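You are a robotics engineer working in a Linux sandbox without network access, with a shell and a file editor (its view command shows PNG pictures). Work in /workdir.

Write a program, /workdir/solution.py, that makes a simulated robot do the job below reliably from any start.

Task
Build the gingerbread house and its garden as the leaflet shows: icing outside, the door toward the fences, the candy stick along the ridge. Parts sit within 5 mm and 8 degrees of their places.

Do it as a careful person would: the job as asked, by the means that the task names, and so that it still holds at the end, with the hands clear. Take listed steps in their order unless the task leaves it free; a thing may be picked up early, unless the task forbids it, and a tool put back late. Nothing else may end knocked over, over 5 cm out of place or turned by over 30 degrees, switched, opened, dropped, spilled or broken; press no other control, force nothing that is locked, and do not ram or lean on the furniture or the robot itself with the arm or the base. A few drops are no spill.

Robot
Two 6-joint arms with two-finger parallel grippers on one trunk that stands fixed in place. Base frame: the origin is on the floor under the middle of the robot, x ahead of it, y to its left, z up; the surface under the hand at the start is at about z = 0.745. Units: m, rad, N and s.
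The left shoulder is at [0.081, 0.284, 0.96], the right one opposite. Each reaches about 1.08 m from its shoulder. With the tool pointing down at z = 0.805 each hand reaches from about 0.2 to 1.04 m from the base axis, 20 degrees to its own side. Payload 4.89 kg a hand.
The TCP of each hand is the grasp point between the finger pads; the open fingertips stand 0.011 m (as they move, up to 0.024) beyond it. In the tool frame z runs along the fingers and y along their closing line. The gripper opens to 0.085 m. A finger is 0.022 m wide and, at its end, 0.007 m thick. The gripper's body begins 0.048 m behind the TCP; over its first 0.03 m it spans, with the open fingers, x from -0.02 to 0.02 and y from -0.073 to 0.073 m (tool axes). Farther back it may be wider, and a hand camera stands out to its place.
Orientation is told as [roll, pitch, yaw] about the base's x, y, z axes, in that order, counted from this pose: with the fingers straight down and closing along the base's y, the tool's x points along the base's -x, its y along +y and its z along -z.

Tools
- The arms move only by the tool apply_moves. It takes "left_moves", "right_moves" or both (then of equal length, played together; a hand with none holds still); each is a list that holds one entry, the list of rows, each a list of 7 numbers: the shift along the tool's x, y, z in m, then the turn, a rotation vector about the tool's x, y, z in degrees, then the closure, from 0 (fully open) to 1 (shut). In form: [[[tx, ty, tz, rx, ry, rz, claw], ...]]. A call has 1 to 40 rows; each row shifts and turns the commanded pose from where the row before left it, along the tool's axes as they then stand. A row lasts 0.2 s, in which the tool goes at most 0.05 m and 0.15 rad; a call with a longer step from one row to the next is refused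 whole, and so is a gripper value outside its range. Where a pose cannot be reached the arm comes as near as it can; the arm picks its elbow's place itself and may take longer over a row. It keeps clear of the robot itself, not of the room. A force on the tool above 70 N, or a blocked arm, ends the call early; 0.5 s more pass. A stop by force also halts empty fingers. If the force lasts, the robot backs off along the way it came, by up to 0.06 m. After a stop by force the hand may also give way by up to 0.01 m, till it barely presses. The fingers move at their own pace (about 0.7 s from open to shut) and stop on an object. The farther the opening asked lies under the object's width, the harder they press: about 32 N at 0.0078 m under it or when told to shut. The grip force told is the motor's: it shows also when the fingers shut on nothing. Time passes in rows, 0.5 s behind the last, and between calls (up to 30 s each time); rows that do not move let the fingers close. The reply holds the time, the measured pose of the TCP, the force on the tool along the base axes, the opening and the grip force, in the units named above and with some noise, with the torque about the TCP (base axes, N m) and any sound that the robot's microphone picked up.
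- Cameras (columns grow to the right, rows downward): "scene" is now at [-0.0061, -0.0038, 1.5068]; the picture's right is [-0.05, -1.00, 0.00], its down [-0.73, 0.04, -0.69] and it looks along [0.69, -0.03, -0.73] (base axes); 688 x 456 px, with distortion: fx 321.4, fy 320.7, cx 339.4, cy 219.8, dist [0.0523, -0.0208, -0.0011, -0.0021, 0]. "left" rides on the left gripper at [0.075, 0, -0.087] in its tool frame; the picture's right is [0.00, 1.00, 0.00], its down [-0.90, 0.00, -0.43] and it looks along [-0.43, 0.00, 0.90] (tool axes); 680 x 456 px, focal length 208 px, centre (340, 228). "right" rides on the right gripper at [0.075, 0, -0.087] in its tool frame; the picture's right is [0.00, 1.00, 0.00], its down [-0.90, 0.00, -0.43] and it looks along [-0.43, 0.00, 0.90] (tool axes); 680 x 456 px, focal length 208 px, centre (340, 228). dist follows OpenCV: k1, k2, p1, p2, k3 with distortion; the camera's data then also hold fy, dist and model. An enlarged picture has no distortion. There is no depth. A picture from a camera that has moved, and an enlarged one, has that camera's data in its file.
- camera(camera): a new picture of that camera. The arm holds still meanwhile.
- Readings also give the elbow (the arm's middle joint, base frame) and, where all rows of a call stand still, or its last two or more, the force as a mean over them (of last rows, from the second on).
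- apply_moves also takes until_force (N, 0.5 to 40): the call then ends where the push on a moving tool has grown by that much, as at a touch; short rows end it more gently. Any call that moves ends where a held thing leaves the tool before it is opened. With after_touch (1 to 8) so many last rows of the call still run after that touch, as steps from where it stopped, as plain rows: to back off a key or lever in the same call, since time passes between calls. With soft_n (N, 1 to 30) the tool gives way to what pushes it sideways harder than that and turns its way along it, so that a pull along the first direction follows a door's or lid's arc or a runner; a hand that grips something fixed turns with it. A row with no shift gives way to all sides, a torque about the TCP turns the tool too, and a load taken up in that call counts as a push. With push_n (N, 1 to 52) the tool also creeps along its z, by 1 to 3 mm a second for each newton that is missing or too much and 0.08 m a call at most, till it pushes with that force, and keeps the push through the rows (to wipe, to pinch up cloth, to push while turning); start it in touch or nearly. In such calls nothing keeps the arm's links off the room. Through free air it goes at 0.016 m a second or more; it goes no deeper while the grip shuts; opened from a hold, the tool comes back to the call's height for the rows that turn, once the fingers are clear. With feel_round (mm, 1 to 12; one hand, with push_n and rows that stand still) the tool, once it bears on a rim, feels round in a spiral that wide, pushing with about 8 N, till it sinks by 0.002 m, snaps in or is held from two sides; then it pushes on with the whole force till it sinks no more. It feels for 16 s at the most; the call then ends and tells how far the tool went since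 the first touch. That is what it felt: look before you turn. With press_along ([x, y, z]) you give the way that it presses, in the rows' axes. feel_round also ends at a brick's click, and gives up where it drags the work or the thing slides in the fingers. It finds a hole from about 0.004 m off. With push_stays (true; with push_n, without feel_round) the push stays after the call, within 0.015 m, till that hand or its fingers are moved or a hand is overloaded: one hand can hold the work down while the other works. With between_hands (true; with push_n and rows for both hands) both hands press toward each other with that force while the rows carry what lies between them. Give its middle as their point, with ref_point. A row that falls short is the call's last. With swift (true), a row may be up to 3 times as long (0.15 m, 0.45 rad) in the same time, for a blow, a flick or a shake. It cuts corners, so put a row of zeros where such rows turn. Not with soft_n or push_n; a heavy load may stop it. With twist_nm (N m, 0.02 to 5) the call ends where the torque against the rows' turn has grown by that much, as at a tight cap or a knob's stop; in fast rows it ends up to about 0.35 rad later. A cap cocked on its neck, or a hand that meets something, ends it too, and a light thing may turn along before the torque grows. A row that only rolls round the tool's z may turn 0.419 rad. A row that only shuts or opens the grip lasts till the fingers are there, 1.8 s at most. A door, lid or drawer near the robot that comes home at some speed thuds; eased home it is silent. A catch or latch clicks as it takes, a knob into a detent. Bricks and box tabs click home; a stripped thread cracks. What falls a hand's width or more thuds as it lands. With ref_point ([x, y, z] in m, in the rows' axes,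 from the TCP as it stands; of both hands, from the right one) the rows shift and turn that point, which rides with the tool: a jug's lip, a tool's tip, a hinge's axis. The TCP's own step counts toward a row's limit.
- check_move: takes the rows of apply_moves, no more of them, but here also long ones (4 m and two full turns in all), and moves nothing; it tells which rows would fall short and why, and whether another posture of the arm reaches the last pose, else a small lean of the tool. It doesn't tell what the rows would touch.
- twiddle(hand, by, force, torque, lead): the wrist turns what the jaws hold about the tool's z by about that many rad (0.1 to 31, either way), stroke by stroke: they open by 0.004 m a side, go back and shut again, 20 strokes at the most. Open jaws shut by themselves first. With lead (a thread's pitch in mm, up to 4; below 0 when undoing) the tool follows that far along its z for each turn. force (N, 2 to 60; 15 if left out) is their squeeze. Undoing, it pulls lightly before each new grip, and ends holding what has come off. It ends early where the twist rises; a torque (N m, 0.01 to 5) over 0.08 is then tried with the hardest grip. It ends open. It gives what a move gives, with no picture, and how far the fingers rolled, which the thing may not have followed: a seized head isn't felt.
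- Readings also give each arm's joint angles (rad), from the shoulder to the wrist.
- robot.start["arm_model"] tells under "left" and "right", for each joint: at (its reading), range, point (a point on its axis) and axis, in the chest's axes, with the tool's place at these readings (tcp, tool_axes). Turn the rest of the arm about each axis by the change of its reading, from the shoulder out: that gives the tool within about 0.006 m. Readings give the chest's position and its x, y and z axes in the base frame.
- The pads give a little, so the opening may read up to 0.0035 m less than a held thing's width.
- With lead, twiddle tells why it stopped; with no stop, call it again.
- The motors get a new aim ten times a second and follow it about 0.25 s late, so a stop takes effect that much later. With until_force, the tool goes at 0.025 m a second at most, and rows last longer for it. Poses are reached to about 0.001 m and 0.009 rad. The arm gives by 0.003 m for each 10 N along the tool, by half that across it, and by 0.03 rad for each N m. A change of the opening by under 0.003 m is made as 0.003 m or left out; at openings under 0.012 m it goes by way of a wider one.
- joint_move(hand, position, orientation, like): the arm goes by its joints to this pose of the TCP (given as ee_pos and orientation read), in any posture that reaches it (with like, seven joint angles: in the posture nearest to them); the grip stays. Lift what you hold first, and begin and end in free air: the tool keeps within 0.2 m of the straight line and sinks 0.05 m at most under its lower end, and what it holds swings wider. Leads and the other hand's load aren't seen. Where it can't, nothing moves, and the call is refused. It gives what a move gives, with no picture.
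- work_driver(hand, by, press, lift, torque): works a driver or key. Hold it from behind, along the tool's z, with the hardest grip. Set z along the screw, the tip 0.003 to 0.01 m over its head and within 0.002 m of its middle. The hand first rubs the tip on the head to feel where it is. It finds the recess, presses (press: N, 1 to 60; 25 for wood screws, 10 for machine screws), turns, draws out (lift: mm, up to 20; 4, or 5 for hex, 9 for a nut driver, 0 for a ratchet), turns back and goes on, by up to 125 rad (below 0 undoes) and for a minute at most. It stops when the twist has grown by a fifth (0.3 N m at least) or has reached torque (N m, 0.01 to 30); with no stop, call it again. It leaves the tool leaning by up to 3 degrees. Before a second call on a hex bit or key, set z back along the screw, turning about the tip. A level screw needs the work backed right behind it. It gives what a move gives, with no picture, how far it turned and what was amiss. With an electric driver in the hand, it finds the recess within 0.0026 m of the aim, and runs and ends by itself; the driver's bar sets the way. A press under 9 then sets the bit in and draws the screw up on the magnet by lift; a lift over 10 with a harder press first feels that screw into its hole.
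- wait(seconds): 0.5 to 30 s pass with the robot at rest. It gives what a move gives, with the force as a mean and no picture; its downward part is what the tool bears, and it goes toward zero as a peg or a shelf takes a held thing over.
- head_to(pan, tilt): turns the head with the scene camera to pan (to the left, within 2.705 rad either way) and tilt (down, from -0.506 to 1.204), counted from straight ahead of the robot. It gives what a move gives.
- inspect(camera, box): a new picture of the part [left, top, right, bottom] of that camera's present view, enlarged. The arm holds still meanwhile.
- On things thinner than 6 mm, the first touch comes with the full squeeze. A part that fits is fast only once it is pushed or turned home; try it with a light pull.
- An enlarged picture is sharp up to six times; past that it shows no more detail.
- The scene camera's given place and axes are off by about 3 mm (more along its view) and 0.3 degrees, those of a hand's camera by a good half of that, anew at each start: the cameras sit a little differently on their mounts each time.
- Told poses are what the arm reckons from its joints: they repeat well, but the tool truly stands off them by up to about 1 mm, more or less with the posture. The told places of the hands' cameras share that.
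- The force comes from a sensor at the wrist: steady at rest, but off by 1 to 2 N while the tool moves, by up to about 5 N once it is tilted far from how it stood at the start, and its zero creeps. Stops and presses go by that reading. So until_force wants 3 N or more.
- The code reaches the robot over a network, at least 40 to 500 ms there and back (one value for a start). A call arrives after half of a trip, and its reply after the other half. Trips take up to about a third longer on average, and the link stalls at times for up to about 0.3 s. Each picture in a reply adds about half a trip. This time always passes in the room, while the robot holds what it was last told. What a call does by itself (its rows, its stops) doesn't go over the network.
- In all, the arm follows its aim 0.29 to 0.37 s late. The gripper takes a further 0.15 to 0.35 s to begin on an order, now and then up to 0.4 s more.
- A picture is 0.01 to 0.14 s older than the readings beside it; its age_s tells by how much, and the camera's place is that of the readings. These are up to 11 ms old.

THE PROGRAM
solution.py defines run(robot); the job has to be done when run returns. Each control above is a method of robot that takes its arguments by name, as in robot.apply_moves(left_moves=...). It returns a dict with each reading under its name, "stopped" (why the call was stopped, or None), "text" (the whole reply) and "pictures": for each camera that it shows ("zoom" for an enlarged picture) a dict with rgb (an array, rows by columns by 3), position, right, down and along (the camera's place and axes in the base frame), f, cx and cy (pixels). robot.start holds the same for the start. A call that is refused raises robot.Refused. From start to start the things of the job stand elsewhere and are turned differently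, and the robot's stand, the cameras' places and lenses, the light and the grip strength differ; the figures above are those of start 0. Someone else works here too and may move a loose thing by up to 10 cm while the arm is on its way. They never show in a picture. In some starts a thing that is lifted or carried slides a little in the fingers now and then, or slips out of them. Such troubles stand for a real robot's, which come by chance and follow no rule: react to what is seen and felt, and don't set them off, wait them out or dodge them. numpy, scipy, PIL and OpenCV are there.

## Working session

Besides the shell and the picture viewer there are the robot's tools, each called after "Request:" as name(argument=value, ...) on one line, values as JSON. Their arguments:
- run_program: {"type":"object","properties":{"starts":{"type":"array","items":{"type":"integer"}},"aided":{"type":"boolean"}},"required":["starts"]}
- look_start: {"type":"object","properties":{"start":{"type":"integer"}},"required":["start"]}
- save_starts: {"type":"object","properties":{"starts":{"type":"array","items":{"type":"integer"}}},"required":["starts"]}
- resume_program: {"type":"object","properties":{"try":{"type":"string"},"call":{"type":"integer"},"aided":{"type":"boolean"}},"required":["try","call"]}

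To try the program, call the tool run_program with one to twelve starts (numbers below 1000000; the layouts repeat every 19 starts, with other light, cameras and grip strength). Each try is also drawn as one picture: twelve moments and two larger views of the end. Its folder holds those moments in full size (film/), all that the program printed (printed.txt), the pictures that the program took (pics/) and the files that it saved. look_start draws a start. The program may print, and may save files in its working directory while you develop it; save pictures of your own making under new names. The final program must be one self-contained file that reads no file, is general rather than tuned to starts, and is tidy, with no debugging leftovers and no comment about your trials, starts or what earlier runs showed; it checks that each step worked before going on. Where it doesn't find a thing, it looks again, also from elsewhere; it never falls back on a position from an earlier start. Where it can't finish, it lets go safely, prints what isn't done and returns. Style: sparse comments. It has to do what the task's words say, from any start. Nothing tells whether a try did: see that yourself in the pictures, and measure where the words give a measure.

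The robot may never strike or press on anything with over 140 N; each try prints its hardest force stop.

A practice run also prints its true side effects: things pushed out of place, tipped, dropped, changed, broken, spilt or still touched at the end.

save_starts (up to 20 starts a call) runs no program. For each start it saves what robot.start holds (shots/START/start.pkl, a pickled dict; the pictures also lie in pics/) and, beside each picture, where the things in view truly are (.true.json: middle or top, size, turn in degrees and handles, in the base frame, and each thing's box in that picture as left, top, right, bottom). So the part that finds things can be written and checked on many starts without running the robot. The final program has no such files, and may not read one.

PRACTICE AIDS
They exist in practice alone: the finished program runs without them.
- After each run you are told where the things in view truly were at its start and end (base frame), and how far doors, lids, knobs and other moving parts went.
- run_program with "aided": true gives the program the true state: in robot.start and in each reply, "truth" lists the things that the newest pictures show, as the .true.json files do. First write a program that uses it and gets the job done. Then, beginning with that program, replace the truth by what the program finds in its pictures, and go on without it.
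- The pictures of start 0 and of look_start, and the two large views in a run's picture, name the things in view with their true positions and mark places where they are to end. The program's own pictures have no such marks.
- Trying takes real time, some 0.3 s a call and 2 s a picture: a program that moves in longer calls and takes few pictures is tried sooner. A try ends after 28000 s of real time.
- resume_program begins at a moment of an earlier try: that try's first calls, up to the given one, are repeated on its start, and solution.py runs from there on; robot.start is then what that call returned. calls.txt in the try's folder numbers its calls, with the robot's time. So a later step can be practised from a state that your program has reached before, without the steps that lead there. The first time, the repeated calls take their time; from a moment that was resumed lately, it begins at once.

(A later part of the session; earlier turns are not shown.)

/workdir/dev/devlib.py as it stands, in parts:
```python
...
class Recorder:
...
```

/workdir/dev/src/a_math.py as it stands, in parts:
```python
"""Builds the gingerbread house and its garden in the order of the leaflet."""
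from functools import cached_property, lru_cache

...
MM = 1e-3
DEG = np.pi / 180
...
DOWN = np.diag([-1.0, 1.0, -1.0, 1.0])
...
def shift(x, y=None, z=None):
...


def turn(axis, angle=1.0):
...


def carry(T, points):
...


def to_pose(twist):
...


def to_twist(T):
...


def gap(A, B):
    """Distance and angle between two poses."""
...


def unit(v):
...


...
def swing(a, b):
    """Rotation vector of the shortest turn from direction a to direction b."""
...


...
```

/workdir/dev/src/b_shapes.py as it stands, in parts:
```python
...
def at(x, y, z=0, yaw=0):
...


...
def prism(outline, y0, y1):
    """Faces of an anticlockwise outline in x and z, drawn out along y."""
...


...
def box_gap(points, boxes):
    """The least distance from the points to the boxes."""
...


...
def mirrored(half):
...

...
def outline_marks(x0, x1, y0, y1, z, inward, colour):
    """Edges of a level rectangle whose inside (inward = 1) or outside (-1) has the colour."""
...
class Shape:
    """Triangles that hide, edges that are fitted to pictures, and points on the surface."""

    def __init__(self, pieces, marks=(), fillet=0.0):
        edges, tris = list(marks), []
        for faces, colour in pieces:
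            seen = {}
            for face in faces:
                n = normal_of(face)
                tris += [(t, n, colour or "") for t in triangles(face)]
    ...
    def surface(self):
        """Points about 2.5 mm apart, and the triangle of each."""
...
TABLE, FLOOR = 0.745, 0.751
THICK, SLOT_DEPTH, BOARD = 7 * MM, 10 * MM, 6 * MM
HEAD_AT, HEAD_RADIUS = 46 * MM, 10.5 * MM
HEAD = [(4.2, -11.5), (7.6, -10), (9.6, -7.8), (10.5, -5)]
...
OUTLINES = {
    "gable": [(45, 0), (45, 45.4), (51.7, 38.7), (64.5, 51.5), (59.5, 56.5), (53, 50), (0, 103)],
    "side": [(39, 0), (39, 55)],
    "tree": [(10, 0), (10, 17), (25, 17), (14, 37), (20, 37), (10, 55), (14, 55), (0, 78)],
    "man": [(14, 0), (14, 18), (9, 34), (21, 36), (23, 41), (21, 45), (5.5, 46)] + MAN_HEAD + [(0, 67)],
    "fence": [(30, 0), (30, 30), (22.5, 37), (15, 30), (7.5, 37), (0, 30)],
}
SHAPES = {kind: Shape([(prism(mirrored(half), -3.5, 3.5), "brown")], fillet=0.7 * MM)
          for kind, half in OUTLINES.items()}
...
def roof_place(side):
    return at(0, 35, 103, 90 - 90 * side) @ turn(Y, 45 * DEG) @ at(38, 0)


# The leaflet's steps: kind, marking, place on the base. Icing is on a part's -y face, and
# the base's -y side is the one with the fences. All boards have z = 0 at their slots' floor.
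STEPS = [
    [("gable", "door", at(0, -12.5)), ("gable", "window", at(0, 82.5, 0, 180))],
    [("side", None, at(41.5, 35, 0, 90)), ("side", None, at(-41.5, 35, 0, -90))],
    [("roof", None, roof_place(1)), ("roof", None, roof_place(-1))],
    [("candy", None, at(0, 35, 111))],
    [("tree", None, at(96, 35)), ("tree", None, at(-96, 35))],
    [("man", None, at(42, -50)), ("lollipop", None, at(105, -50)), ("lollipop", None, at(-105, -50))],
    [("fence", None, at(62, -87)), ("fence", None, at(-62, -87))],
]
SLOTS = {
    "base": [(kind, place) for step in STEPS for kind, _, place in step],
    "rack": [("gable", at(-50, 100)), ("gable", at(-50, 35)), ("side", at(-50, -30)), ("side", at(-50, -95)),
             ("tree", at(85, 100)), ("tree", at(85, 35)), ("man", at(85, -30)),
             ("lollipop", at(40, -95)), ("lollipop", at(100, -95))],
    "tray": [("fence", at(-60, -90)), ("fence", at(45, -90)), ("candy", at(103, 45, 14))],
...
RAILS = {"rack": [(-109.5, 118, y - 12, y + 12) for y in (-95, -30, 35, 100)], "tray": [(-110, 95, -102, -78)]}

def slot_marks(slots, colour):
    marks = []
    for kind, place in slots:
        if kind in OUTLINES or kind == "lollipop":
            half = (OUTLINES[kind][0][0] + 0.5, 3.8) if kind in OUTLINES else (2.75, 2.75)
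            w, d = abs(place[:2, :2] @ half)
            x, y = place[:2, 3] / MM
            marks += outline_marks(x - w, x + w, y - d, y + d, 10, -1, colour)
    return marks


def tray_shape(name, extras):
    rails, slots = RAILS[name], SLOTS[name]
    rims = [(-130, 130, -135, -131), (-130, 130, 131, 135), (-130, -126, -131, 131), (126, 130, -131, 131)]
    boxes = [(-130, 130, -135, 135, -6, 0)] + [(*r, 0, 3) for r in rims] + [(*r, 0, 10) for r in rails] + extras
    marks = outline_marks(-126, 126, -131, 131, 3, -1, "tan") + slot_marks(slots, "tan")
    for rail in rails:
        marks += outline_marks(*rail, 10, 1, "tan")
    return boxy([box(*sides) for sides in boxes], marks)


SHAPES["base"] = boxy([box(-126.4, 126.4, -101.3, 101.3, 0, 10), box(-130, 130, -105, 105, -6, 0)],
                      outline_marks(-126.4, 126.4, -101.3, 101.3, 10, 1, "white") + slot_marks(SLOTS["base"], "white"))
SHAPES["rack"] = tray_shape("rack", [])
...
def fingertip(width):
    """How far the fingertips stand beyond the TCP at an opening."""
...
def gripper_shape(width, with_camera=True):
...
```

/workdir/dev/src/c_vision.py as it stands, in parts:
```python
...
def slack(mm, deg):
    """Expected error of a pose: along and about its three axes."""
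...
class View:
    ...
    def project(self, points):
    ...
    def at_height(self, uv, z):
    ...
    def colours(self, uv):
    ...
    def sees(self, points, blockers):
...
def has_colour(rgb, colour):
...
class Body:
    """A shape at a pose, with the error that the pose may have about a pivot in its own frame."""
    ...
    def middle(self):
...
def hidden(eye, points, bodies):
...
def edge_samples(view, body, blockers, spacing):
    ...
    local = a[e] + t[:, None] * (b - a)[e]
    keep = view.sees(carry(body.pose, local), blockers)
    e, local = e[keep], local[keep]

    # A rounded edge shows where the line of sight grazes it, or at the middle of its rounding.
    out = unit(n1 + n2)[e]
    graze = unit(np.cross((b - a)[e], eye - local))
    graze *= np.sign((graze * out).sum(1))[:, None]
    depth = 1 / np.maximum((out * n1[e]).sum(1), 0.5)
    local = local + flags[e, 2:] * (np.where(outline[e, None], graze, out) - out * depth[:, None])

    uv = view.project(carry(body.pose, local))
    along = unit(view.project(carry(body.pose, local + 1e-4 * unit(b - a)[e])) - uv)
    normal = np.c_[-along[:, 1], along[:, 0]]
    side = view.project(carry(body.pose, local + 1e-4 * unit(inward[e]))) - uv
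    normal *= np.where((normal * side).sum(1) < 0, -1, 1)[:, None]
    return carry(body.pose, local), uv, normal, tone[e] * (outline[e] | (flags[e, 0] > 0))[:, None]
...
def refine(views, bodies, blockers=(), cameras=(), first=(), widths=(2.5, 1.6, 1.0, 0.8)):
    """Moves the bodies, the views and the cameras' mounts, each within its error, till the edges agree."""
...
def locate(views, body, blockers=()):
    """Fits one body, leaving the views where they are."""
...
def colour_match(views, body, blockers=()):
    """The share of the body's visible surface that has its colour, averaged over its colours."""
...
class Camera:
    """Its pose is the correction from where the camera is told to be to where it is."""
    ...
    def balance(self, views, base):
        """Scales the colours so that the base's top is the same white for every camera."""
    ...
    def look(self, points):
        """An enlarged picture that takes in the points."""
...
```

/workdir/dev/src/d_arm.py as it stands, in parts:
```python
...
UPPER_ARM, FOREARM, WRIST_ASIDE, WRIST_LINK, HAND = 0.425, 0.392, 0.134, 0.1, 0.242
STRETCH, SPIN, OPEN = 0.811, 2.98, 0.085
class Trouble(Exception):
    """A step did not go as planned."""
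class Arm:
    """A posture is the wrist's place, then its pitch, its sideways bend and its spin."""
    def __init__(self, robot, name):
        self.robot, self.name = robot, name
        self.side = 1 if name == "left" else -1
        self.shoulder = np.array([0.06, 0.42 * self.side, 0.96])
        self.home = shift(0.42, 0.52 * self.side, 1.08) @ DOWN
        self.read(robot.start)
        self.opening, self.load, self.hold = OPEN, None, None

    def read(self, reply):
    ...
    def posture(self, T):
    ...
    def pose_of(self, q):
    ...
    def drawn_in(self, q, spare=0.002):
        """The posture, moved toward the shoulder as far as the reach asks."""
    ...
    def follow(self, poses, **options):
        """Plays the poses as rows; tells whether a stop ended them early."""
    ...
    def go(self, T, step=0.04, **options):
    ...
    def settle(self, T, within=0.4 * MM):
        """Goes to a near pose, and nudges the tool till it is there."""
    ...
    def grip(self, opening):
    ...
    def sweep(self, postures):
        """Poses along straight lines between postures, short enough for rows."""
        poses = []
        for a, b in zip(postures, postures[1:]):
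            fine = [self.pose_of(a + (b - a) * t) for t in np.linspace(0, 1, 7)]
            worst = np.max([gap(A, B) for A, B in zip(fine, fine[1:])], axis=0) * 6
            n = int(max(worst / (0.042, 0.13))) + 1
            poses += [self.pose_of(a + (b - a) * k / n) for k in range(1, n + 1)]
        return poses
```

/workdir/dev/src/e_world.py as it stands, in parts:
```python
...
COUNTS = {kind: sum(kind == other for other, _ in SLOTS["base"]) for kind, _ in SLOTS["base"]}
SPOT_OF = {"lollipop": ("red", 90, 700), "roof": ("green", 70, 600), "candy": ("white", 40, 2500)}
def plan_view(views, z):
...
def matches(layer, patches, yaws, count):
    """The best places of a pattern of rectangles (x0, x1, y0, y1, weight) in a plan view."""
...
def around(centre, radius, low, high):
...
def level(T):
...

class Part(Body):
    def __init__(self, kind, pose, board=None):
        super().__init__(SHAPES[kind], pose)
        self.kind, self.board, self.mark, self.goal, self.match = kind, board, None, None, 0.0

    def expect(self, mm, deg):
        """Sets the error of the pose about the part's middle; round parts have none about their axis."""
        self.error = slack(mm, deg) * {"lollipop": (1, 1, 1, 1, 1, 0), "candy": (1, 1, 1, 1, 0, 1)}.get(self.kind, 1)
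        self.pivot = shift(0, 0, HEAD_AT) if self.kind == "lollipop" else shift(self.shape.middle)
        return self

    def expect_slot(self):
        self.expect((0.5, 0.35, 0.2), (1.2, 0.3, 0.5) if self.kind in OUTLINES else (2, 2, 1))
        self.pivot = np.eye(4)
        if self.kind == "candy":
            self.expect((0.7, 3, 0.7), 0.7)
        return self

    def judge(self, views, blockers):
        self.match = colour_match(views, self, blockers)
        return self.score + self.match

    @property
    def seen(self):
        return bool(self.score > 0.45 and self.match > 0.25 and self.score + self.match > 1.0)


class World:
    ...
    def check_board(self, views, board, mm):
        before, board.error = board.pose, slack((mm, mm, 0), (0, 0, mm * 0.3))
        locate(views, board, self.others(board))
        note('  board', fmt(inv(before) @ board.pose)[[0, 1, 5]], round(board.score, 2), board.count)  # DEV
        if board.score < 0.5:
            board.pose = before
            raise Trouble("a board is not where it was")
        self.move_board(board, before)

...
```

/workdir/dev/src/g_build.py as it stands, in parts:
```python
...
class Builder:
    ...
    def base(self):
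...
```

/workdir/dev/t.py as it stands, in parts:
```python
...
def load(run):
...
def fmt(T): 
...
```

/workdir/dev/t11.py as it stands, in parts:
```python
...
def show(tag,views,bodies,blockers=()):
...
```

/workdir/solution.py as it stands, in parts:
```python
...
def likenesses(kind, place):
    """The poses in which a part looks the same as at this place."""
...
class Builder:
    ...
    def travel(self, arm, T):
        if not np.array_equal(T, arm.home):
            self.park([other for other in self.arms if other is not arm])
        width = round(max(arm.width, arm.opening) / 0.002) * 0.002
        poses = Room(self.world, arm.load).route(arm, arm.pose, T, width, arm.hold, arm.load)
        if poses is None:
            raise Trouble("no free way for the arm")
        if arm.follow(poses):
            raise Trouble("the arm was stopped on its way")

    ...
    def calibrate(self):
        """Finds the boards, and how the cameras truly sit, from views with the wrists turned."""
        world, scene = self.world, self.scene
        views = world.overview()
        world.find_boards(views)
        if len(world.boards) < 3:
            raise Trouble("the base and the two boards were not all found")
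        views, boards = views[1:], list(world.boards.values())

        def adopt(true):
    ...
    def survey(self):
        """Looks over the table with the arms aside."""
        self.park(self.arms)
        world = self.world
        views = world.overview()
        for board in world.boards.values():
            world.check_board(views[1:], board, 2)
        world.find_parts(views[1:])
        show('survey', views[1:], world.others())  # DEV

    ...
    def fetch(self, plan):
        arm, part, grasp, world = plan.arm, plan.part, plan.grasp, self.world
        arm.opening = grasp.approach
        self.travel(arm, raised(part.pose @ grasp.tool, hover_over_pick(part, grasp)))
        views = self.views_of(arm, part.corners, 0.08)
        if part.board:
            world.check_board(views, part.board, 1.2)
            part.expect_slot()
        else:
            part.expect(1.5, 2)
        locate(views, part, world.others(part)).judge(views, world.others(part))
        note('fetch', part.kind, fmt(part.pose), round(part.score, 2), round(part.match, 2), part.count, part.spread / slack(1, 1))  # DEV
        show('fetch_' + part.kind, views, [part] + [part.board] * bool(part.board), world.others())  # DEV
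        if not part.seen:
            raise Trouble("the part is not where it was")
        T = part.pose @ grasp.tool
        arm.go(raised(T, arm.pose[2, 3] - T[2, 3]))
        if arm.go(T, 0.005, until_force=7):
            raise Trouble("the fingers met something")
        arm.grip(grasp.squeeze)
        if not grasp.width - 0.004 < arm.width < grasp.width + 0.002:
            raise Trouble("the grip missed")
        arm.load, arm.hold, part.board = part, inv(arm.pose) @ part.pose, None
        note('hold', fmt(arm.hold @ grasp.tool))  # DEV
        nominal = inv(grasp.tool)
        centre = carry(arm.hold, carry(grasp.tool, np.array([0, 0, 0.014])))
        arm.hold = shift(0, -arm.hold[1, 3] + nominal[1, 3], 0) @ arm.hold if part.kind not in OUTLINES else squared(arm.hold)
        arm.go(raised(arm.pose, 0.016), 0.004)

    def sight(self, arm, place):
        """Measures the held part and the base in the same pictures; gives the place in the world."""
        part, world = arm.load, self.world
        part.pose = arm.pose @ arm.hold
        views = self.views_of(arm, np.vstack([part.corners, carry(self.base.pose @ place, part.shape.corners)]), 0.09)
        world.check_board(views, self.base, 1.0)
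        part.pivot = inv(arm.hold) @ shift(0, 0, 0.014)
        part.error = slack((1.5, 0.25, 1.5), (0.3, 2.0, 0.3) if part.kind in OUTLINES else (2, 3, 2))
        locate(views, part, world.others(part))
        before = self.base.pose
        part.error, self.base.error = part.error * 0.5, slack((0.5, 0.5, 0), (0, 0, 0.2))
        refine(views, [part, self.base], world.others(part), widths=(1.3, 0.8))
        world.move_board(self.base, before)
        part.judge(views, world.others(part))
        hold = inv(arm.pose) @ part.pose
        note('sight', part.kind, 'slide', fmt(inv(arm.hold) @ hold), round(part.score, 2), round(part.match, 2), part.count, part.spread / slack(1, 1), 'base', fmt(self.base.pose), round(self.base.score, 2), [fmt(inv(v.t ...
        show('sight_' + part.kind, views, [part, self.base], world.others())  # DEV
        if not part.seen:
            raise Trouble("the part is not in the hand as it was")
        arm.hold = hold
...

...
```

```bash
cd /workdir; python3 - <<'E'
p='dev/src/b_shapes.py'; s=open(p).read()
def rep(a,b):
    global s
    assert a in s,a
    s=s.replace(a,b)
rep('''THICK, SLOT_DEPTH, BOARD = 7 * MM, 10 * MM, 6 * MM
''','''THICK, BOARD_TOP = 7 * MM, 10 * MM
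''')
rep('''[(10, 0), (10, 17), (25, 17), (14, 37), (20, 37), (10, 55), (14, 55), (0, 78)]''','''[(10, 0), (10, 17.5), (25.5, 17.5), (14, 37.5), (20.5, 37.5), (10, 55.5), (14.3, 55.5), (0, 77.7)]''')
rep('''prism(mirrored(half), -3.5, 3.5), "brown")], fillet=0.7 * MM)''','''prism(mirrored(half), -3.35, 3.35), "brown")], fillet=0.5 * MM)''')
rep('''at(0, 35, 103, 90 - 90 * side)''','''at(0, 36.5, 101, 90 - 90 * side)''')
a=s.index("# The leaflet's steps"); b=s.index('SLOTS = {')
s=s[:a]+'''# The leaflet's steps: kind, marking, place on the base. Icing is on a part's -y face, and
# the base's -y side is the one with the fences. All boards have z = 0 at FLOOR.
STEPS = [
    [("gable", "door", at(0, -12.5, -2)), ("gable", "window", at(0, 82.5, -2, 180))],
    [("side", None, at(41.5, 35, -2, 90)), ("side", None, at(-41.5, 35, -2, -90))],
    [("roof", None, roof_place(1)), ("roof", None, roof_place(-1))],
    [("candy", None, at(0, 35, 107.5))],
    [("tree", None, at(96, 35, -2)), ("tree", None, at(-96, 35, -2))],
    [("man", None, at(42, -50, -2)), ("lollipop", None, at(105, -50, -2)), ("lollipop", None, at(-105, -50, -2))],
    [("fence", None, at(62, -87, -2)), ("fence", None, at(-62, -87, -2))],
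]
'''+s[b:]
rep('''def slot_marks(slots, colour):''','''def slot_marks(slots, colour, play):''')
rep('''(OUTLINES[kind][0][0] + 0.5, 3.8) if kind in OUTLINES else (2.75, 2.75)''','''np.add((OUTLINES[kind][0][0], 3.5), play) if kind in OUTLINES else (2.85, 2.85)''')
rep('''rims = [(-130, 130, -135, -131), (-130, 130, 131, 135), (-130, -126, -131, 131), (126, 130, -131, 131)]''','''rims = [(-130, 130, -135, -131), (-130, 130, 131, 135), (-130, -126, -131, 131), (126, 130, -131, 131)]''')
rep('''outline_marks(-126, 126, -131, 131, 3, -1, "tan") + slot_marks(slots, "tan")''','''outline_marks(-126.1, 126.1, -131.5, 131.5, 3, -1, "tan") + slot_marks(slots, "tan", (1.1, 0.7))''')
rep('''                      outline_marks(-126.4, 126.4, -101.3, 101.3, 10, 1, "white") + slot_marks(SLOTS["base"], "white"))''','''                      outline_marks(-126.3, 126.3, -101.3, 101.3, 10, 1, "white")
                      + slot_marks(SLOTS["base"], "white", (0.6, 0.35)))''')
open(p,'w').write(s)
p='dev/src/c_vision.py'; s=open(p).read()
rep("depth = 1 / np.maximum((out * n1[e]).sum(1), 0.5)","depth = 1 / np.maximum((out * n1[e]).sum(1), 0.7)")
open(p,'w').write(s)
E
cat dev/t7.py | head -50; grep -n "rack\b" -m3 dev/t7.py; python3 dev/t9.py man fence
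```

```text
exec(open('/workdir/dev/t.py').read())
class Rb: pass
rb=Rb(); rb.start=pickle.load(open('/workdir/shots/0/start.pkl','rb'))
arms=[Arm(rb,n) for n in ('left','right')]
import json
def truth(s):
    th={}
    for f in glob.glob(f'/workdir/shots/{s}/pics/*.true.json'):
        for t in json.load(open(f))['things']: th[(t['name'],tuple(t['centre']))]=t
    return list(th.values())
for s in [int(a) for a in sys.argv[1:]] or range(19):
    w=World(None); th=truth(s); P=lambda t:shift(*t['centre'][:2],FLOOR)@turn(Z,t['yaw']*DEG)
    get=lambda n:[t for t in th if n in t['name']]
    w.boards={'base':Body(SHAPES['base'],P(get('house base')[0])),'rack':Body(SHAPES['rack'],P(get('door')[0])@at(50,-35)),'tray':Body(SHAPES['tray'],P(get('candy')[0])@at(-103,-45))}
    b=w.boards['base']
    w.parts=[Part(k,w.boards[n].pose@p,w.boards[n]) for n in ('rack','tray') for k,p in SLOTS[n] if k!='lollipop']+[Part('roof',P(t)) for t in get('gingerbread roof')]
    if s<12:
        B,L,ps=pickle.load(open(f'/workdir/dev/world{s}.pkl','rb')); M=b.pose@inv(B['base'])
        w.leaflet=Body(SHAPES['leaflet'],M@L)
        for k,p in ps:
            if k=='lollipop':
                p=M@p; t=min(get('lolli'),key=lambda t:np.linalg.norm(t['centre']-carry(p,np.array([0,0,0.029]))))
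                p=shift(t['centre']-carry(p,np.array([0,0,0.029])))@p; w.parts.append(Part(k,p))
    else: w.leaflet=Body(SHAPES['leaflet'],shift(max(0.89,b.corners[:,0].max()+0.045),b.pose[1,3],FLOOR)@at(0,0,0,-90))
    out=[]; t0=time.time()
    for step in STEPS:
        for kind,mark,place in step:
            c=[p for p in w.parts if p.kind==kind and p.goal is None]
            if mark: c=[max(c,key=lambda p:p.middle[0]*(1 if mark=='window' else -1))]
            if not c: continue
            plans=[best_plan(w,arms,p,likenesses(kind,b.pose@place)) for p in c]
            pl=min([p for p in plans if p],key=lambda p:p.cost,default=None); part=pl.part if pl else c[0]
            lean=lambda T:np.arccos(min(1,-T[2,2]))/DEG
            out.append(f'{kind[0]}:'+(f'{pl.arm.name[0].upper()}{lean(part.pose@pl.grasp.tool):.0f}/{lean(pl.place@pl.grasp.tool):.0f}({pl.cost:.0f})' if pl else 'NONE'))
            part.pose,part.board,part.goal=b.pose@place,b,1
    print(s,' '.join(out),round(time.time()-t0),flush=True)
14:    w.boards={'base':Body(SHAPES['base'],P(get('house base')[0])),'rack':Body(SHAPES['rack'],P(get('door')[0])@at(50,-35)),'tray':Body(SHAPES['tray'],P(get('candy')[0])@at(-103,-45))}
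16:    w.parts=[Part(k,w.boards[n].pose@p,w.boards[n]) for n in ('rack','tray') for k,p in SLOTS[n] if k!='lollipop']+[Part('roof',P(t)) for t in get('gingerbread roof')]
```

View /workdir/v/a.png

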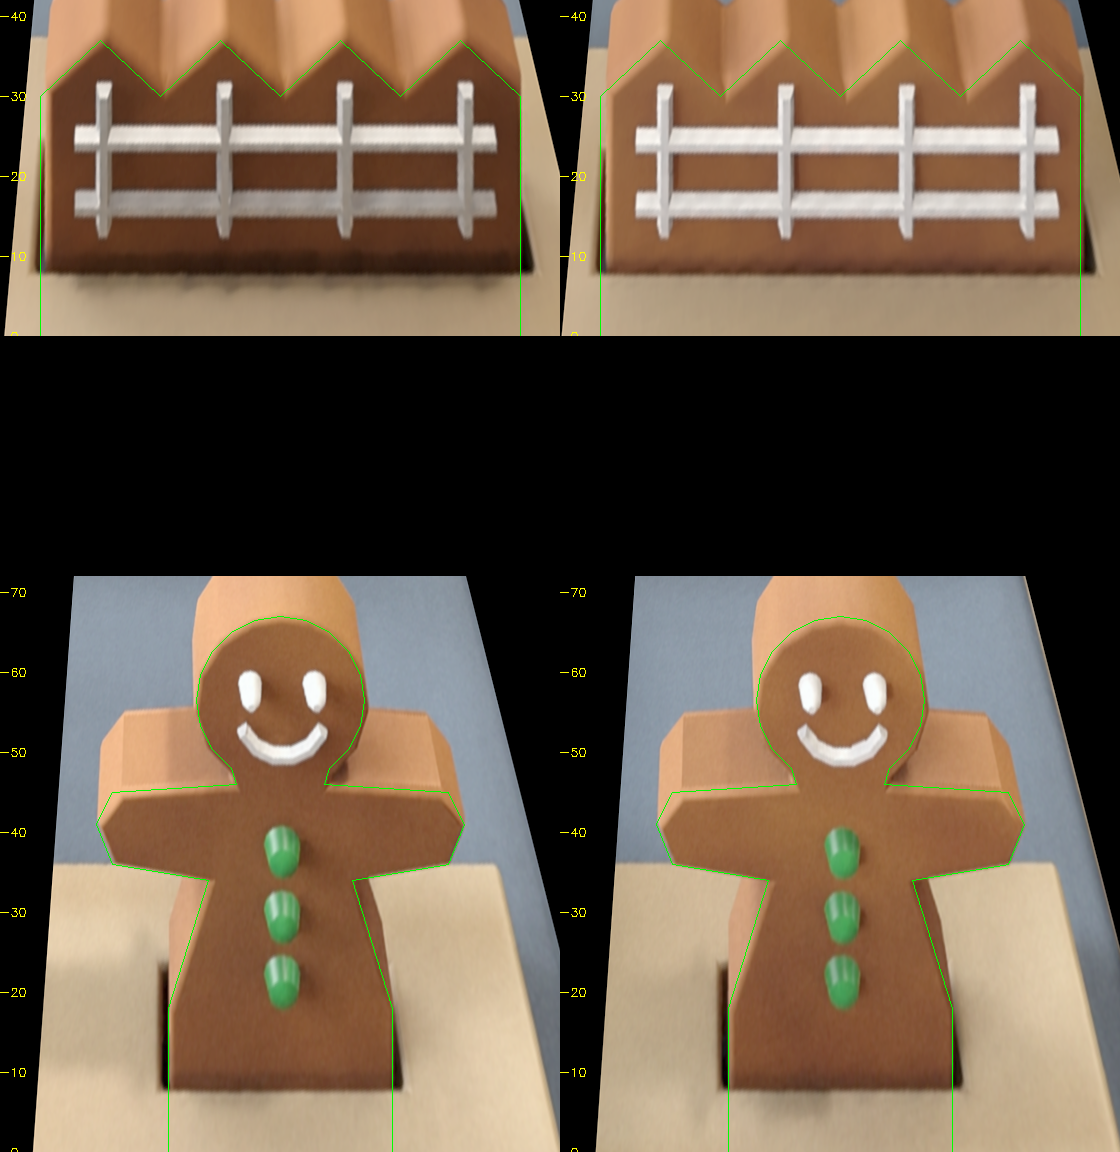

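```bash
cd /workdir; python3 - <<'E'
p='dev/src/e_world.py'; s=open(p).read()
a=s.index('class Part(Body):')
s=s[:a]+'''def likenesses(kind, pose):
    """The poses in which a part looks the same as at this one."""
    yaws = {"lollipop": range(0, 360, 15), "gable": (0,), "side": (0,)}.get(kind, (0, 180))
    return [pose @ at(0, 0, 0, yaw) for yaw in yaws]


class Part(Body):
    """Its board is the one that it stands in; its goal is the leaflet's place that it fills."""

    def __init__(self, kind, pose, board=None):
        super().__init__(SHAPES[kind], pose)
        self.kind, self.board, self.goal = kind, board, None
        self.mark, self.match, self.studied = None, 0.0, False

    def expect(self, mm, deg):
        """Sets the error of the pose about the part's middle; round parts have none about their axis."""
        self.error = slack(mm, deg) * {"lollipop": (1, 1, 1, 1, 1, 0), "candy": (1, 1, 1, 1, 0, 1)}.get(self.kind, 1)
        self.pivot = shift(0, 0, HEAD_AT) if self.kind == "lollipop" else shift(self.shape.middle)
        return self

    def expect_slot(self):
        if self.kind in ("roof", "candy"):
            return self.expect((0.7, 3, 0.7), 0.8)
        self.expect((0.5, 0.35, 0.2), (1.2, 0.3, 0.5) if self.kind in OUTLINES else (2, 2, 1))
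        self.pivot = np.eye(4)
        return self

    def fit(self, views, blockers):
        locate(views, self, blockers)
        self.match = colour_match(views, self, blockers)
        return self.score + self.match

    @property
    def seen(self):
        return bool(self.score > 0.45 and self.match > 0.25 and self.score + self.match > 1.0)

    def sits_at(self, pose):
        if self.kind in ("lollipop", "candy"):
            axis = 2 if self.kind == "lollipop" else 1
            angle = np.arccos(min(abs(pose[:3, axis] @ self.pose[:3, axis]), 1))
        else:
            angle = min(gap(self.pose, T)[1] for T in likenesses(self.kind, pose))
        return np.linalg.norm(carry(pose, self.shape.middle) - self.middle) < 3.3 * MM and angle < 6 * DEG

    def read_icing(self, views, blockers):
        """Turns a wall's pose so that its icing is on the -y face, and tells the door from the window."""
        width, height = {"gable": (26, 80), "side": (34, 50)}[self.kind]
        x, z = np.mgrid[-width:width, 14:height].reshape(2, -1)
        faces = {}
        for y in (-4, 4):
            points = carry(self.pose, np.c_[x, np.full(len(x), y), z] * MM)
            facing = [view for view in views if y * unit(view.pose[:3, 3] - self.middle) @ self.pose[:3, 1] > 1]
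            rgb = np.vstack([np.zeros((0, 3))] + [
                view.colours(view.project(points))[view.sees(points, [self, *blockers])] for view in facing])
            if len(rgb) > 0.35 * len(x):
                faces[y] = np.mean(rgb[:, 2] > 1.6 * np.median(rgb[:, 2]) + 8), rgb
                note('icing', self.kind, y, len(rgb), round(faces[y][0], 3), has_colour(rgb, "red").sum(), has_colour(rgb, "green").sum())  # DEV
        if faces:
            y = max(faces, key=lambda y: faces[y][0])
            share, rgb = faces[y]
            if (y > 0) == (share > 0.04):
                self.pose = self.pose @ at(0, 0, 0, 180)
            if self.kind == "side":
                self.mark = "windows"
            elif share > 0.04:
                red, green = (has_colour(rgb, colour).sum() for colour in ("red", "green"))
                self.mark = "door" if red > green + 3 else "window" if green > red + 3 else None


class World:
    def __init__(self):
        self.boards, self.leaflet, self.parts = {}, None, []

    def others(self, part=None):
        return [body for body in (*self.parts, *self.boards.values()) if body is not part]

    def missing(self, kind):
        return COUNTS[kind] - sum(part.kind == kind for part in self.parts)

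    def open_goals(self):
        """What is left of the first step that is not done."""
        left = ([goal for goal in step if all(part.goal is not goal for part in self.parts)] for step in STEPS)
        return next((goals for goals in left if goals), [])

    def move_board(self, board, before):
        for part in self.parts:
            if part.board is board:
                part.pose = board.pose @ inv(before) @ part.pose

    def track(self, views, board, mm):
        """Refits a board near its known place; tells whether it is there."""
        before, board.error = board.pose, slack((mm, mm, 0), (0, 0, mm * 0.3))
        locate(views, board, self.others(board))
        note('  board', fmt(inv(before) @ board.pose)[[0, 1, 5]], round(board.score, 2), board.count)  # DEV
        if board.score < 0.68:
            board.pose = before
            return False
        self.move_board(board, before)
        return True

    def find_boards(self, views, names):
        rgb = plan_view(views, FLOOR + 0.004)
        bright = rgb[..., 1] > 0.75 * np.percentile(rgb[..., 1], 98.5)
        white, blue = has_colour(rgb, "white"), has_colour(rgb, "blue") & ~bright
        for name in names:
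            if name == "base":
                pattern = [(-145, 145, -120, 120, -1.5), (-127, 127, -102, 102, 1)]
                places = matches(white & bright, pattern, np.arange(0, 180, 3), 2)
            else:
                pattern = [(-145, 145, -150, 150, -1.5), (-127, 127, -132, 132, 1)]
                places = matches(blue, pattern + [(*rail, -1) for rail in RAILS[name]], np.arange(0, 360, 3), 3)
            fits = [Body(SHAPES[name], T @ at(0, 0, 0, yaw), slack((6, 6, 3 * (not self.parts)), (0, 0, 1.5)))
                    for T in places for yaw in (0, 180)]
            board = self.boards.get(name)
            standing = [(part.shape, inv(board.pose) @ part.pose) for part in self.parts if board and part.board is board]
            if not self.parts and name != "base":
                standing = [(SHAPES[kind], place) for kind, place in SLOTS[name] if kind in OUTLINES]
            for fit in fits:
                locate(views[1:], fit, [Body(shape, fit.pose @ place) for shape, place in standing])
            best = max(fits, key=lambda fit: fit.score * min(fit.count / 200, 1))
            note('board', name, fmt(best.pose), np.array([f.score for f in fits]))  # DEV
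            if best.score < 0.55:
                raise Trouble(f"the {name} was not found")
            board = self.boards.setdefault(name, best)
            before, board.pose = board.pose, best.pose
            self.move_board(board, before)
        place, = matches(white, [(-240, 240, -25, 50, -1), (-215, 215, 0, 50, 1)], np.arange(-135, -44, 3), 1)
        self.leaflet = locate(views[:1], Body(SHAPES["leaflet"], place, slack((10, 8, 0), (0, 0, 2))))
        note('leaflet', fmt(self.leaflet.pose), self.leaflet.score)  # DEV

    def spots(self, views, kind):
        """Blobs of the kind's colour that no known part accounts for."""
        colour, least, most = SPOT_OF.get(kind, ("brown", 250, 12000))
        found = []
        for view in views:
            mask = has_colour(view.rgb, colour).astype(np.uint8)
            covered = np.zeros_like(mask)
            for body in self.parts + view.hands + [self.boards["base"]] * (colour == "white"):
                tris = carry(body.pose, body.shape.tris)
                tris = tris[(carry(inv(view.pose), tris)[..., 2] > 0.01).all(1)]
                for triangle in view.project(tris).round().astype(np.int32):
                    cv2.fillConvexPoly(covered, triangle, 1)
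            per_mm = view.f * MM / np.linalg.norm(view.at_height(view.centre, TABLE) - view.pose[:3, 3])
            brush = np.ones((int(2.5 * per_mm) | 1,) * 2, np.uint8)
            mask = cv2.morphologyEx(mask & ~cv2.dilate(covered, np.ones((5, 5))), cv2.MORPH_OPEN, brush)
            _, labels = cv2.connectedComponents(cv2.dilate(mask, brush, iterations=2 + int(per_mm < 1.2)))
            for label in range(1, labels.max() + 1):
                pixels = np.argwhere((labels == label) & (mask > 0))[:, ::-1]
                if least < len(pixels) / per_mm ** 2 < most:
                    found.append((len(pixels) / per_mm ** 2, view, pixels.mean(0)))
        return [(view, uv) for _, view, uv in sorted(found, key=lambda spot: -spot[0])]

    def ground(self, point):
        """The height of the table, or of the board's floor, under a point."""
        for name, board in self.boards.items():
            if (abs(carry(inv(board.pose), point)[:2]) < board.shape.half[:2]).all():
                return FLOOR + BOARD_TOP * (name == "base")
        return TABLE

    def lying(self, kind, view, uv):
        """Guesses at a loose part whose blob shows at uv."""
        pose, height, yaws = {
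            "lollipop": (turn(Y, 94 * DEG) @ shift(0, 0, -HEAD_AT), HEAD_RADIUS, range(0, 360, 20)),
            "roof": (at(0, 0, -16), 16 * MM, range(0, 180, 10)),
            "candy": (np.eye(4), 6 * MM, range(0, 180, 12)),
        }.get(kind, (turn(X, -np.pi / 2) @ shift(-SHAPES[kind].middle), THICK / 2, range(0, 360, 12)))
        point = view.at_height(uv, self.ground(view.at_height(uv, FLOOR + height)) + height)
        if not (0.35 < point[0] < 1.0 and abs(point[1]) < 0.75) or hidden(view.pose[:3, 3], point[None], self.parts)[0]:
            return []
        mm, deg = {"lollipop": (2.5, 7), "roof": ((2, 2, 1.5), (2, 2, 4)),
                   "candy": ((3, 14, 2), (3, 0, 5))}.get(kind, ((5, 2, 5), (5, 5, 5)))
        return [Part(kind, shift(point) @ turn(Z, yaw * DEG) @ pose).expect(mm, deg) for yaw in yaws]

    def forget_gone(self, views, held):
        for part in [part for part in self.parts if part not in held]:
            trial = Part(part.kind, part.pose).expect(1, 1)
            trial.fit(views, self.others(part))
            note('still', part.kind, round(trial.score, 2), round(trial.match, 2), trial.count)  # DEV
            if trial.count > 25 and (trial.score + trial.match < 0.6 if part.goal else not trial.seen):
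                self.parts.remove(part)

    def find_parts(self, views):
        """Adds the parts that the views show and that are not known yet: in slots, then loose ones."""
        for name in ("rack", "tray", "base"):
            board = self.boards[name]
            guesses = [Part(kind, board.pose @ place, board).expect_slot() for kind, place in SLOTS[name]
                       if all(gap(part.pose, board.pose @ place)[0] > 0.01 for part in self.parts)]
            for part in sorted(guesses, key=lambda part: part.middle[0]):
                if self.missing(part.kind) > 0:
                    part.fit(views, self.others())
                    note('slot', name, part.kind, round(part.score, 2), round(part.match, 2), part.count)  # DEV
                    self.parts += [part] * part.seen
        for kind in ("roof", "candy", "lollipop", *OUTLINES):
            for view, uv in self.spots(views, kind)[:12] if self.missing(kind) > 0 else ():
                guesses = self.lying(kind, view, uv)
                if guesses and self.missing(kind) > 0:
                    best = max(guesses, key=lambda part: part.fit([view], self.others()))
                    best.expect(1.5, 3).fit(views, self.others())
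                    note('loose', kind, best.middle / MM, best.pose[:3, 2], round(best.score, 2), round(best.match, 2), best.count)  # DEV
                    self.parts += [best] * best.seen
        self.sort_out(views)

    def sort_out(self, views):
        """Reads the walls' icing, and notes which of the leaflet's places are filled."""
        gables = [part for part in self.parts if part.kind == "gable"]
        for part in self.parts:
            if part.kind in ("gable", "side") and not part.mark:
                part.read_icing(views, self.others(part))
        for part in self.parts:
            part.goal = next((goal for step in STEPS for goal in step if goal[:2] == (part.kind, part.mark)
                              and part.sits_at(self.boards["base"].pose @ goal[2])), None)
'''
s=s.replace('''        gables = [part for part in self.parts if part.kind == "gable"]
''','')
open(p,'w').write(s)
p='dev/src/b_shapes.py'; s=open(p).read()
s=s.replace('''[("side", None, at(41.5, 35, -2, 90)), ("side", None, at(-41.5, 35, -2, -90))]''','''[("side", "windows", at(41.5, 35, -2, 90)), ("side", "windows", at(-41.5, 35, -2, -90))]''')
open(p,'w').write(s)
E
cat > dev/src/f_plan.py <<'E'


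# ---------------------------------------------------------------- grasps and ways

class Grasp:
    """A pinch at a contact in the part's frame (z up, y the closing line); the pads end a depth under it.

    The sizes are the part's width, then the openings to come with, to hold with and to let go with.
    """

    def __init__(self, contact, sizes, tilt, flip, depth=None, cost=0.0, firm=True):
        self.width, self.approach, self.squeeze, self.release = np.array(sizes) * MM
        self.contact, self.cost, self.firm = contact[:3, 3], cost, firm
        aside, beyond = 0.0, 10.0
        if depth is not None:
            lean = abs(tilt) * DEG
            aside = (11 - depth / np.sqrt(2)) * min(abs(tilt) / 45, 1)
            beyond = (depth - (11 - aside) * np.sin(lean)) / np.cos(lean)
        tip = at(-np.sign(tilt) * aside, 0, fingertip(self.width) / MM - beyond)
        self.tool = contact @ turn(Y, tilt * DEG) @ tip @ DOWN @ turn(Z, flip * DEG)


def grasps(part):
    kind, flips = part.kind, (0, 180)
    if kind in OUTLINES:
        height = {"gable": 78, "side": 43, "tree": 56, "man": 55, "fence": 29}[kind]
        return [Grasp(at(x, 0, height), (7, 24, 0, release), tilt, flip, cost=abs(x) / 10 + abs(tilt) / 15 + extra)
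                for x in {"side": (0, -12, 12), "fence": (0, -10, 10)}.get(kind, (0,))
                for tilt in (0, -15, 15, -30, 30, -42, 42) for flip in flips
                for release, extra in ((16, 0), (11, 1))]
    if kind == "roof":
        return [Grasp(at(0, 0, 14, yaw), (15.3, 28, 11, 23), tilt, flip, 5.3, abs(tilt) / 10 + extra)
                for yaw, tilts, extra in ((90, (0,), 0), (0, (0, -15, 15, -30, 30, -45, 45), 1))
                for tilt in tilts for flip in flips]
    if kind == "candy":
        return [Grasp(at(0, y, 0, 90), (12, 24, 6, 20), tilt, flip, 3 + abs(tilt) / 15, abs(y) / 5 + abs(tilt) / 10)
                for y in (0, -10, 10) for tilt in (0, -15, 15, -30, 30) for flip in flips]
    head = at(0, 0, 46)
    if part.pose[2, 2] > 0.85:
        return [Grasp(head @ at(0, 0, 0, yaw), (21, 34, 15, 30), tilt, flip, 8, tilt / 20)
                for yaw in range(0, 360, 30) for tilt in (0, 20, 40) for flip in flips]
    # On a lying lollipop, x runs along the stick toward its end.
    head = head @ turn(Z, np.arctan2(part.pose[2, 1], part.pose[2, 0])) @ turn(Y, np.pi / 2)
    firm = [Grasp(head, (21, approach, 15, 30), tilt, flip, depth, (34 - approach) / 6 + (8 - depth) / 2)
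            for tilt in (-35, -45, -55) for flip in flips for approach in (34, 28) for depth in (8, 6.5)]
    light = [Grasp(head @ turn(X, roll * DEG), (21, approach, 15, 28), tilt, flip, depth,
                   abs(roll) / 15 + (7 - depth) / 3 + (34 - approach) / 6, False)
             for roll, depth in ((0, 7), (0, 4.5), (12, 4), (-12, 4), (22, 2.5), (-22, 2.5), (32, 2.5), (-32, 2.5))
             for tilt in ((0, -20, 20) if depth > 4 else (0,)) for flip in flips for approach in (34, 27)]
    stick = [Grasp(head @ at(x, 0) @ turn(X, roll * DEG), (5, 13, 2, 12), 0, flip, 3.5, 3 + abs(roll) / 15, False)
             for x in (25, 33, 41) for roll in (0, 20, -20) for flip in flips]
    return firm + light + stick


def squared(kind, hold, contact):
    """A part's pose in the tool once the pads have closed on it."""
    axis = hold[:3, 2 if kind in ("lollipop", "roof") else 1]
    flat = np.sign(axis[1]) * Y if kind in OUTLINES else unit(axis * (1, 0, 1))
    point = carry(hold, contact)
    return shift(point * (1, 0, 1)) @ turn(swing(axis, flat)) @ shift(-point) @ hold


def raised(T, height):
    return shift(0, 0, height) @ T


def lowest(T, opening, hold=None, load=None):
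    corners = gripper_shape(opening).corners
    if load:
        corners = np.vstack([corners, carry(hold, load.shape.corners)])
    return carry(T, corners)[:, 2].min()


def rise_over(part, grasp):
    """How far over its grasp the hand is clear of the part."""
    return max(part.corners[:, 2].max() + 0.012 - lowest(part.pose @ grasp.tool, grasp.approach), 0.02)


class Room:
    """What the arms have to keep clear of while one part is handled."""

    def __init__(self, world, part=None):
        self.parts = [other for other in world.parts if other is not part]
        self.points = np.vstack([np.zeros((0, 3))] + [carry(p.pose, p.shape.surface[0]) for p in self.parts])
        self.boxes = [(board.pose @ place, half) for board in world.boards.values() for place, half in board.shape.boxes]
        self.leaflet = [(world.leaflet.pose @ place, half + 0.012) for place, half in world.leaflet.shape.boxes]
        self.top = self.points[:, 2].max(initial=FLOOR + 0.105)

    def clearance(self, arm, T, opening, hold=None, load=None):
        """The gap between the hand at T and the things, up to 15 mm."""
        hand = gripper_shape(opening)
        boxes = hand.boxes + ([(hold @ shift(load.shape.middle), load.shape.half)] if load else [])
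        corners = carry(T, hand.corners)
        if load:
            corners = np.vstack([corners, carry(T @ hold, load.shape.surface[0][::10])])
        low, high = corners.min(0) - 0.015, corners.max(0) + 0.015
        near = self.points[((self.points > low) & (self.points < high)).all(1)]
        balls = arm.balls(T)
        gaps = [0.015, box_gap(carry(inv(T), near), boxes), box_gap(corners, self.leaflet),
                box_gap(balls[:, :3], self.leaflet) - 0.05, balls[:, 2].min() - 0.05 - TABLE - 0.015]
        if balls[:, 2].min() < self.top + 0.065 and len(self.points):
            gaps.append(np.linalg.norm(self.points[::5, None] - balls[-16:, :3], axis=2).min() - 0.055)
        if low[2] < FLOOR + 0.014:
            skin = carry(T, hand.surface[0])
            skin = skin[skin[:, 2] < FLOOR + 0.03]
            gaps += [box_gap(skin, self.boxes), skin[:, 2].min(initial=1) - TABLE]
        return min(gaps)

    def aloft(self, arm, q, *carried):
        """The posture, raised till the hand and its load are over everything."""
        lack = self.top + 0.022 - lowest(arm.pose_of(q), *carried)
        return arm.drawn_in(q + np.r_[0, 0, max(lack, 0), 0, 0, 0])

    def column(self, arm, T, *carried):
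        q = arm.posture(T)
        rise = self.aloft(arm, q, *carried)[2] - q[2]
        return [arm.drawn_in(q + np.r_[0, 0, h, 0, 0, 0], 0) for h in np.linspace(0, rise, int(rise / 0.02) + 2)]

    def free(self, arm, poses, *carried):
        return all(arm.spare(T) > -0.004 and self.clearance(arm, T, *carried) > 0.5 * MM for T in poses)

    def route(self, arm, start, end, *carried):
        """Rows from one pose to another: up, across over everything, and down. None if there is no way."""
        up, down = self.column(arm, start, *carried), self.column(arm, end, *carried)[::-1]
        if self.free(arm, arm.sweep(down), *carried):
            for inward in (0, 0.08, 0.2):
                across = [self.aloft(arm, up[-1] + (down[0] - up[-1]) * t - np.r_[inward * np.sin(np.pi * t), [0] * 5],
                                     *carried) for t in np.linspace(0, 1, 7)]
                if self.free(arm, arm.sweep(across), *carried):
                    return arm.sweep(up + across + down) + [end]
        return None


class Place:
    """A pose for a part on a board: in a slot of some depth, or laid down."""

    def __init__(self, board, local, depth):
        self.board, self.local, self.depth = board, local, depth
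        self.hover = depth + 0.006 if depth else 0.014

    @property
    def pose(self):
        return self.board.pose @ self.local


def slot_places(kind, board, locals_, alike=likenesses):
    return [Place(board, T, BOARD_TOP - T[2, 3] if kind not in ("roof", "candy") else 0.0)
            for local in locals_ for T in alike(kind, local)]


def rests(world, part):
    """Places on the rack and the tray where a part can wait to be taken anew."""
    if part.kind == "lollipop":
        roll = np.arctan2(part.pose[2, 1], part.pose[2, 0])
        lying = turn(Y, 96 * DEG) @ turn(Z, np.pi - roll) @ shift(0, 0, -HEAD_AT)
        spots = [("rack", x, y) for x in (-70, 0, 70) for y in (-62.5, 2.5, 67.5)]
        spots += [("tray", x, y) for x in (-60, 20) for y in (-20, 50)]
        return [Place(world.boards[name], at(x, y, 10.5, yaw) @ lying, 0.0)
                for name, x, y in spots for yaw in (55, 90, 125, 235, 270, 305)]
    slots = {"tray": [("roof", at(x, 45)) for x in (-77, 28)] + SLOTS["tray"], "rack": SLOTS["rack"]}
    return [place for name in slots for place in slot_places(
        part.kind, world.boards[name], [T for kind, T in slots[name] if kind == part.kind],
        lambda kind, T: likenesses("fence", T))]


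class Plan:
    def __init__(self, arm, part, grasp, place, cost):
        self.arm, self.part, self.grasp, self.place, self.cost = arm, part, grasp, place, cost


def strain(arm, T, rise):
    """The cost of a pose for its lean and for want of reach; infinite where it cannot be taken."""
    spare = min(arm.spare(T), arm.spare(raised(T, rise)))
    return np.inf if spare < 0 else (np.arccos(min(-T[2, 2], 1)) / (35 * DEG)) ** 2 + max(1 - spare / 0.02, 0) * 2


def crowding(gap_size):
    return np.inf if gap_size < 0.9 * MM else 3 * max(1 - gap_size / (5 * MM), 0) ** 2


def takes(world, arms, part, firm):
    """The arms and grasps with which a part can be taken, and their costs."""
    room, found = Room(world, part), []
    for grasp in grasps(part):
        T = part.pose @ grasp.tool
        for arm in arms if grasp.firm or not firm else ():
            cost = grasp.cost + strain(arm, T, rise_over(part, grasp))
            if cost < np.inf:
                found.append((arm, grasp, cost + crowding(room.clearance(arm, T, grasp.approach))))
    return sorted((take for take in found if take[2] < np.inf), key=lambda take: take[2])


def best_plan(world, eye, part, options, places):
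    """The cheapest of the ways to take a part together with one of the places, with free routes."""
    room, plans = Room(world, part), []
    drafts = [Plan(arm, part, grasp, place, cost + strain(arm, place.pose @ grasp.tool, place.hover))
              for arm, grasp, cost in options for place in places]
    for plan in sorted(drafts, key=lambda plan: plan.cost):
        if plan.cost == np.inf or len(plans) >= 8 and plan.cost > sorted(p.cost for p in plans)[3]:
            break
        T = plan.place.pose @ plan.grasp.tool
        plan.cost += crowding(room.clearance(plan.arm, T, plan.grasp.release))
        if plan.cost < np.inf:
            if part.kind == "lollipop" and plan.place.depth:
                foot = carry(plan.place.pose, np.array([[0, 0, 0.02]]))
                plan.cost += 2 * hidden(eye, foot, [Body(gripper_shape(0.02), raised(T, plan.place.hover))])[0]
            plans.append(plan)
    for plan in sorted(plans, key=lambda plan: plan.cost)[:12]:
        arm, grasp = plan.arm, plan.grasp
        pick, put = part.pose @ grasp.tool, plan.place.pose @ grasp.tool
        loaded = grasp.width, inv(grasp.tool), part
        if (room.route(arm, pick, raised(put, plan.place.hover), *loaded) and room.route(arm, arm.home, put, grasp.release)
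                and (arm.load is part or room.route(arm, arm.home, pick, grasp.approach))):
            return plan
    return None


def detour(world, eye, part, options, arms, places):
    """A plan that sets a part down where it can be taken well for one of the places."""
    before, ranked = part.pose, []
    for rest in rests(world, part):
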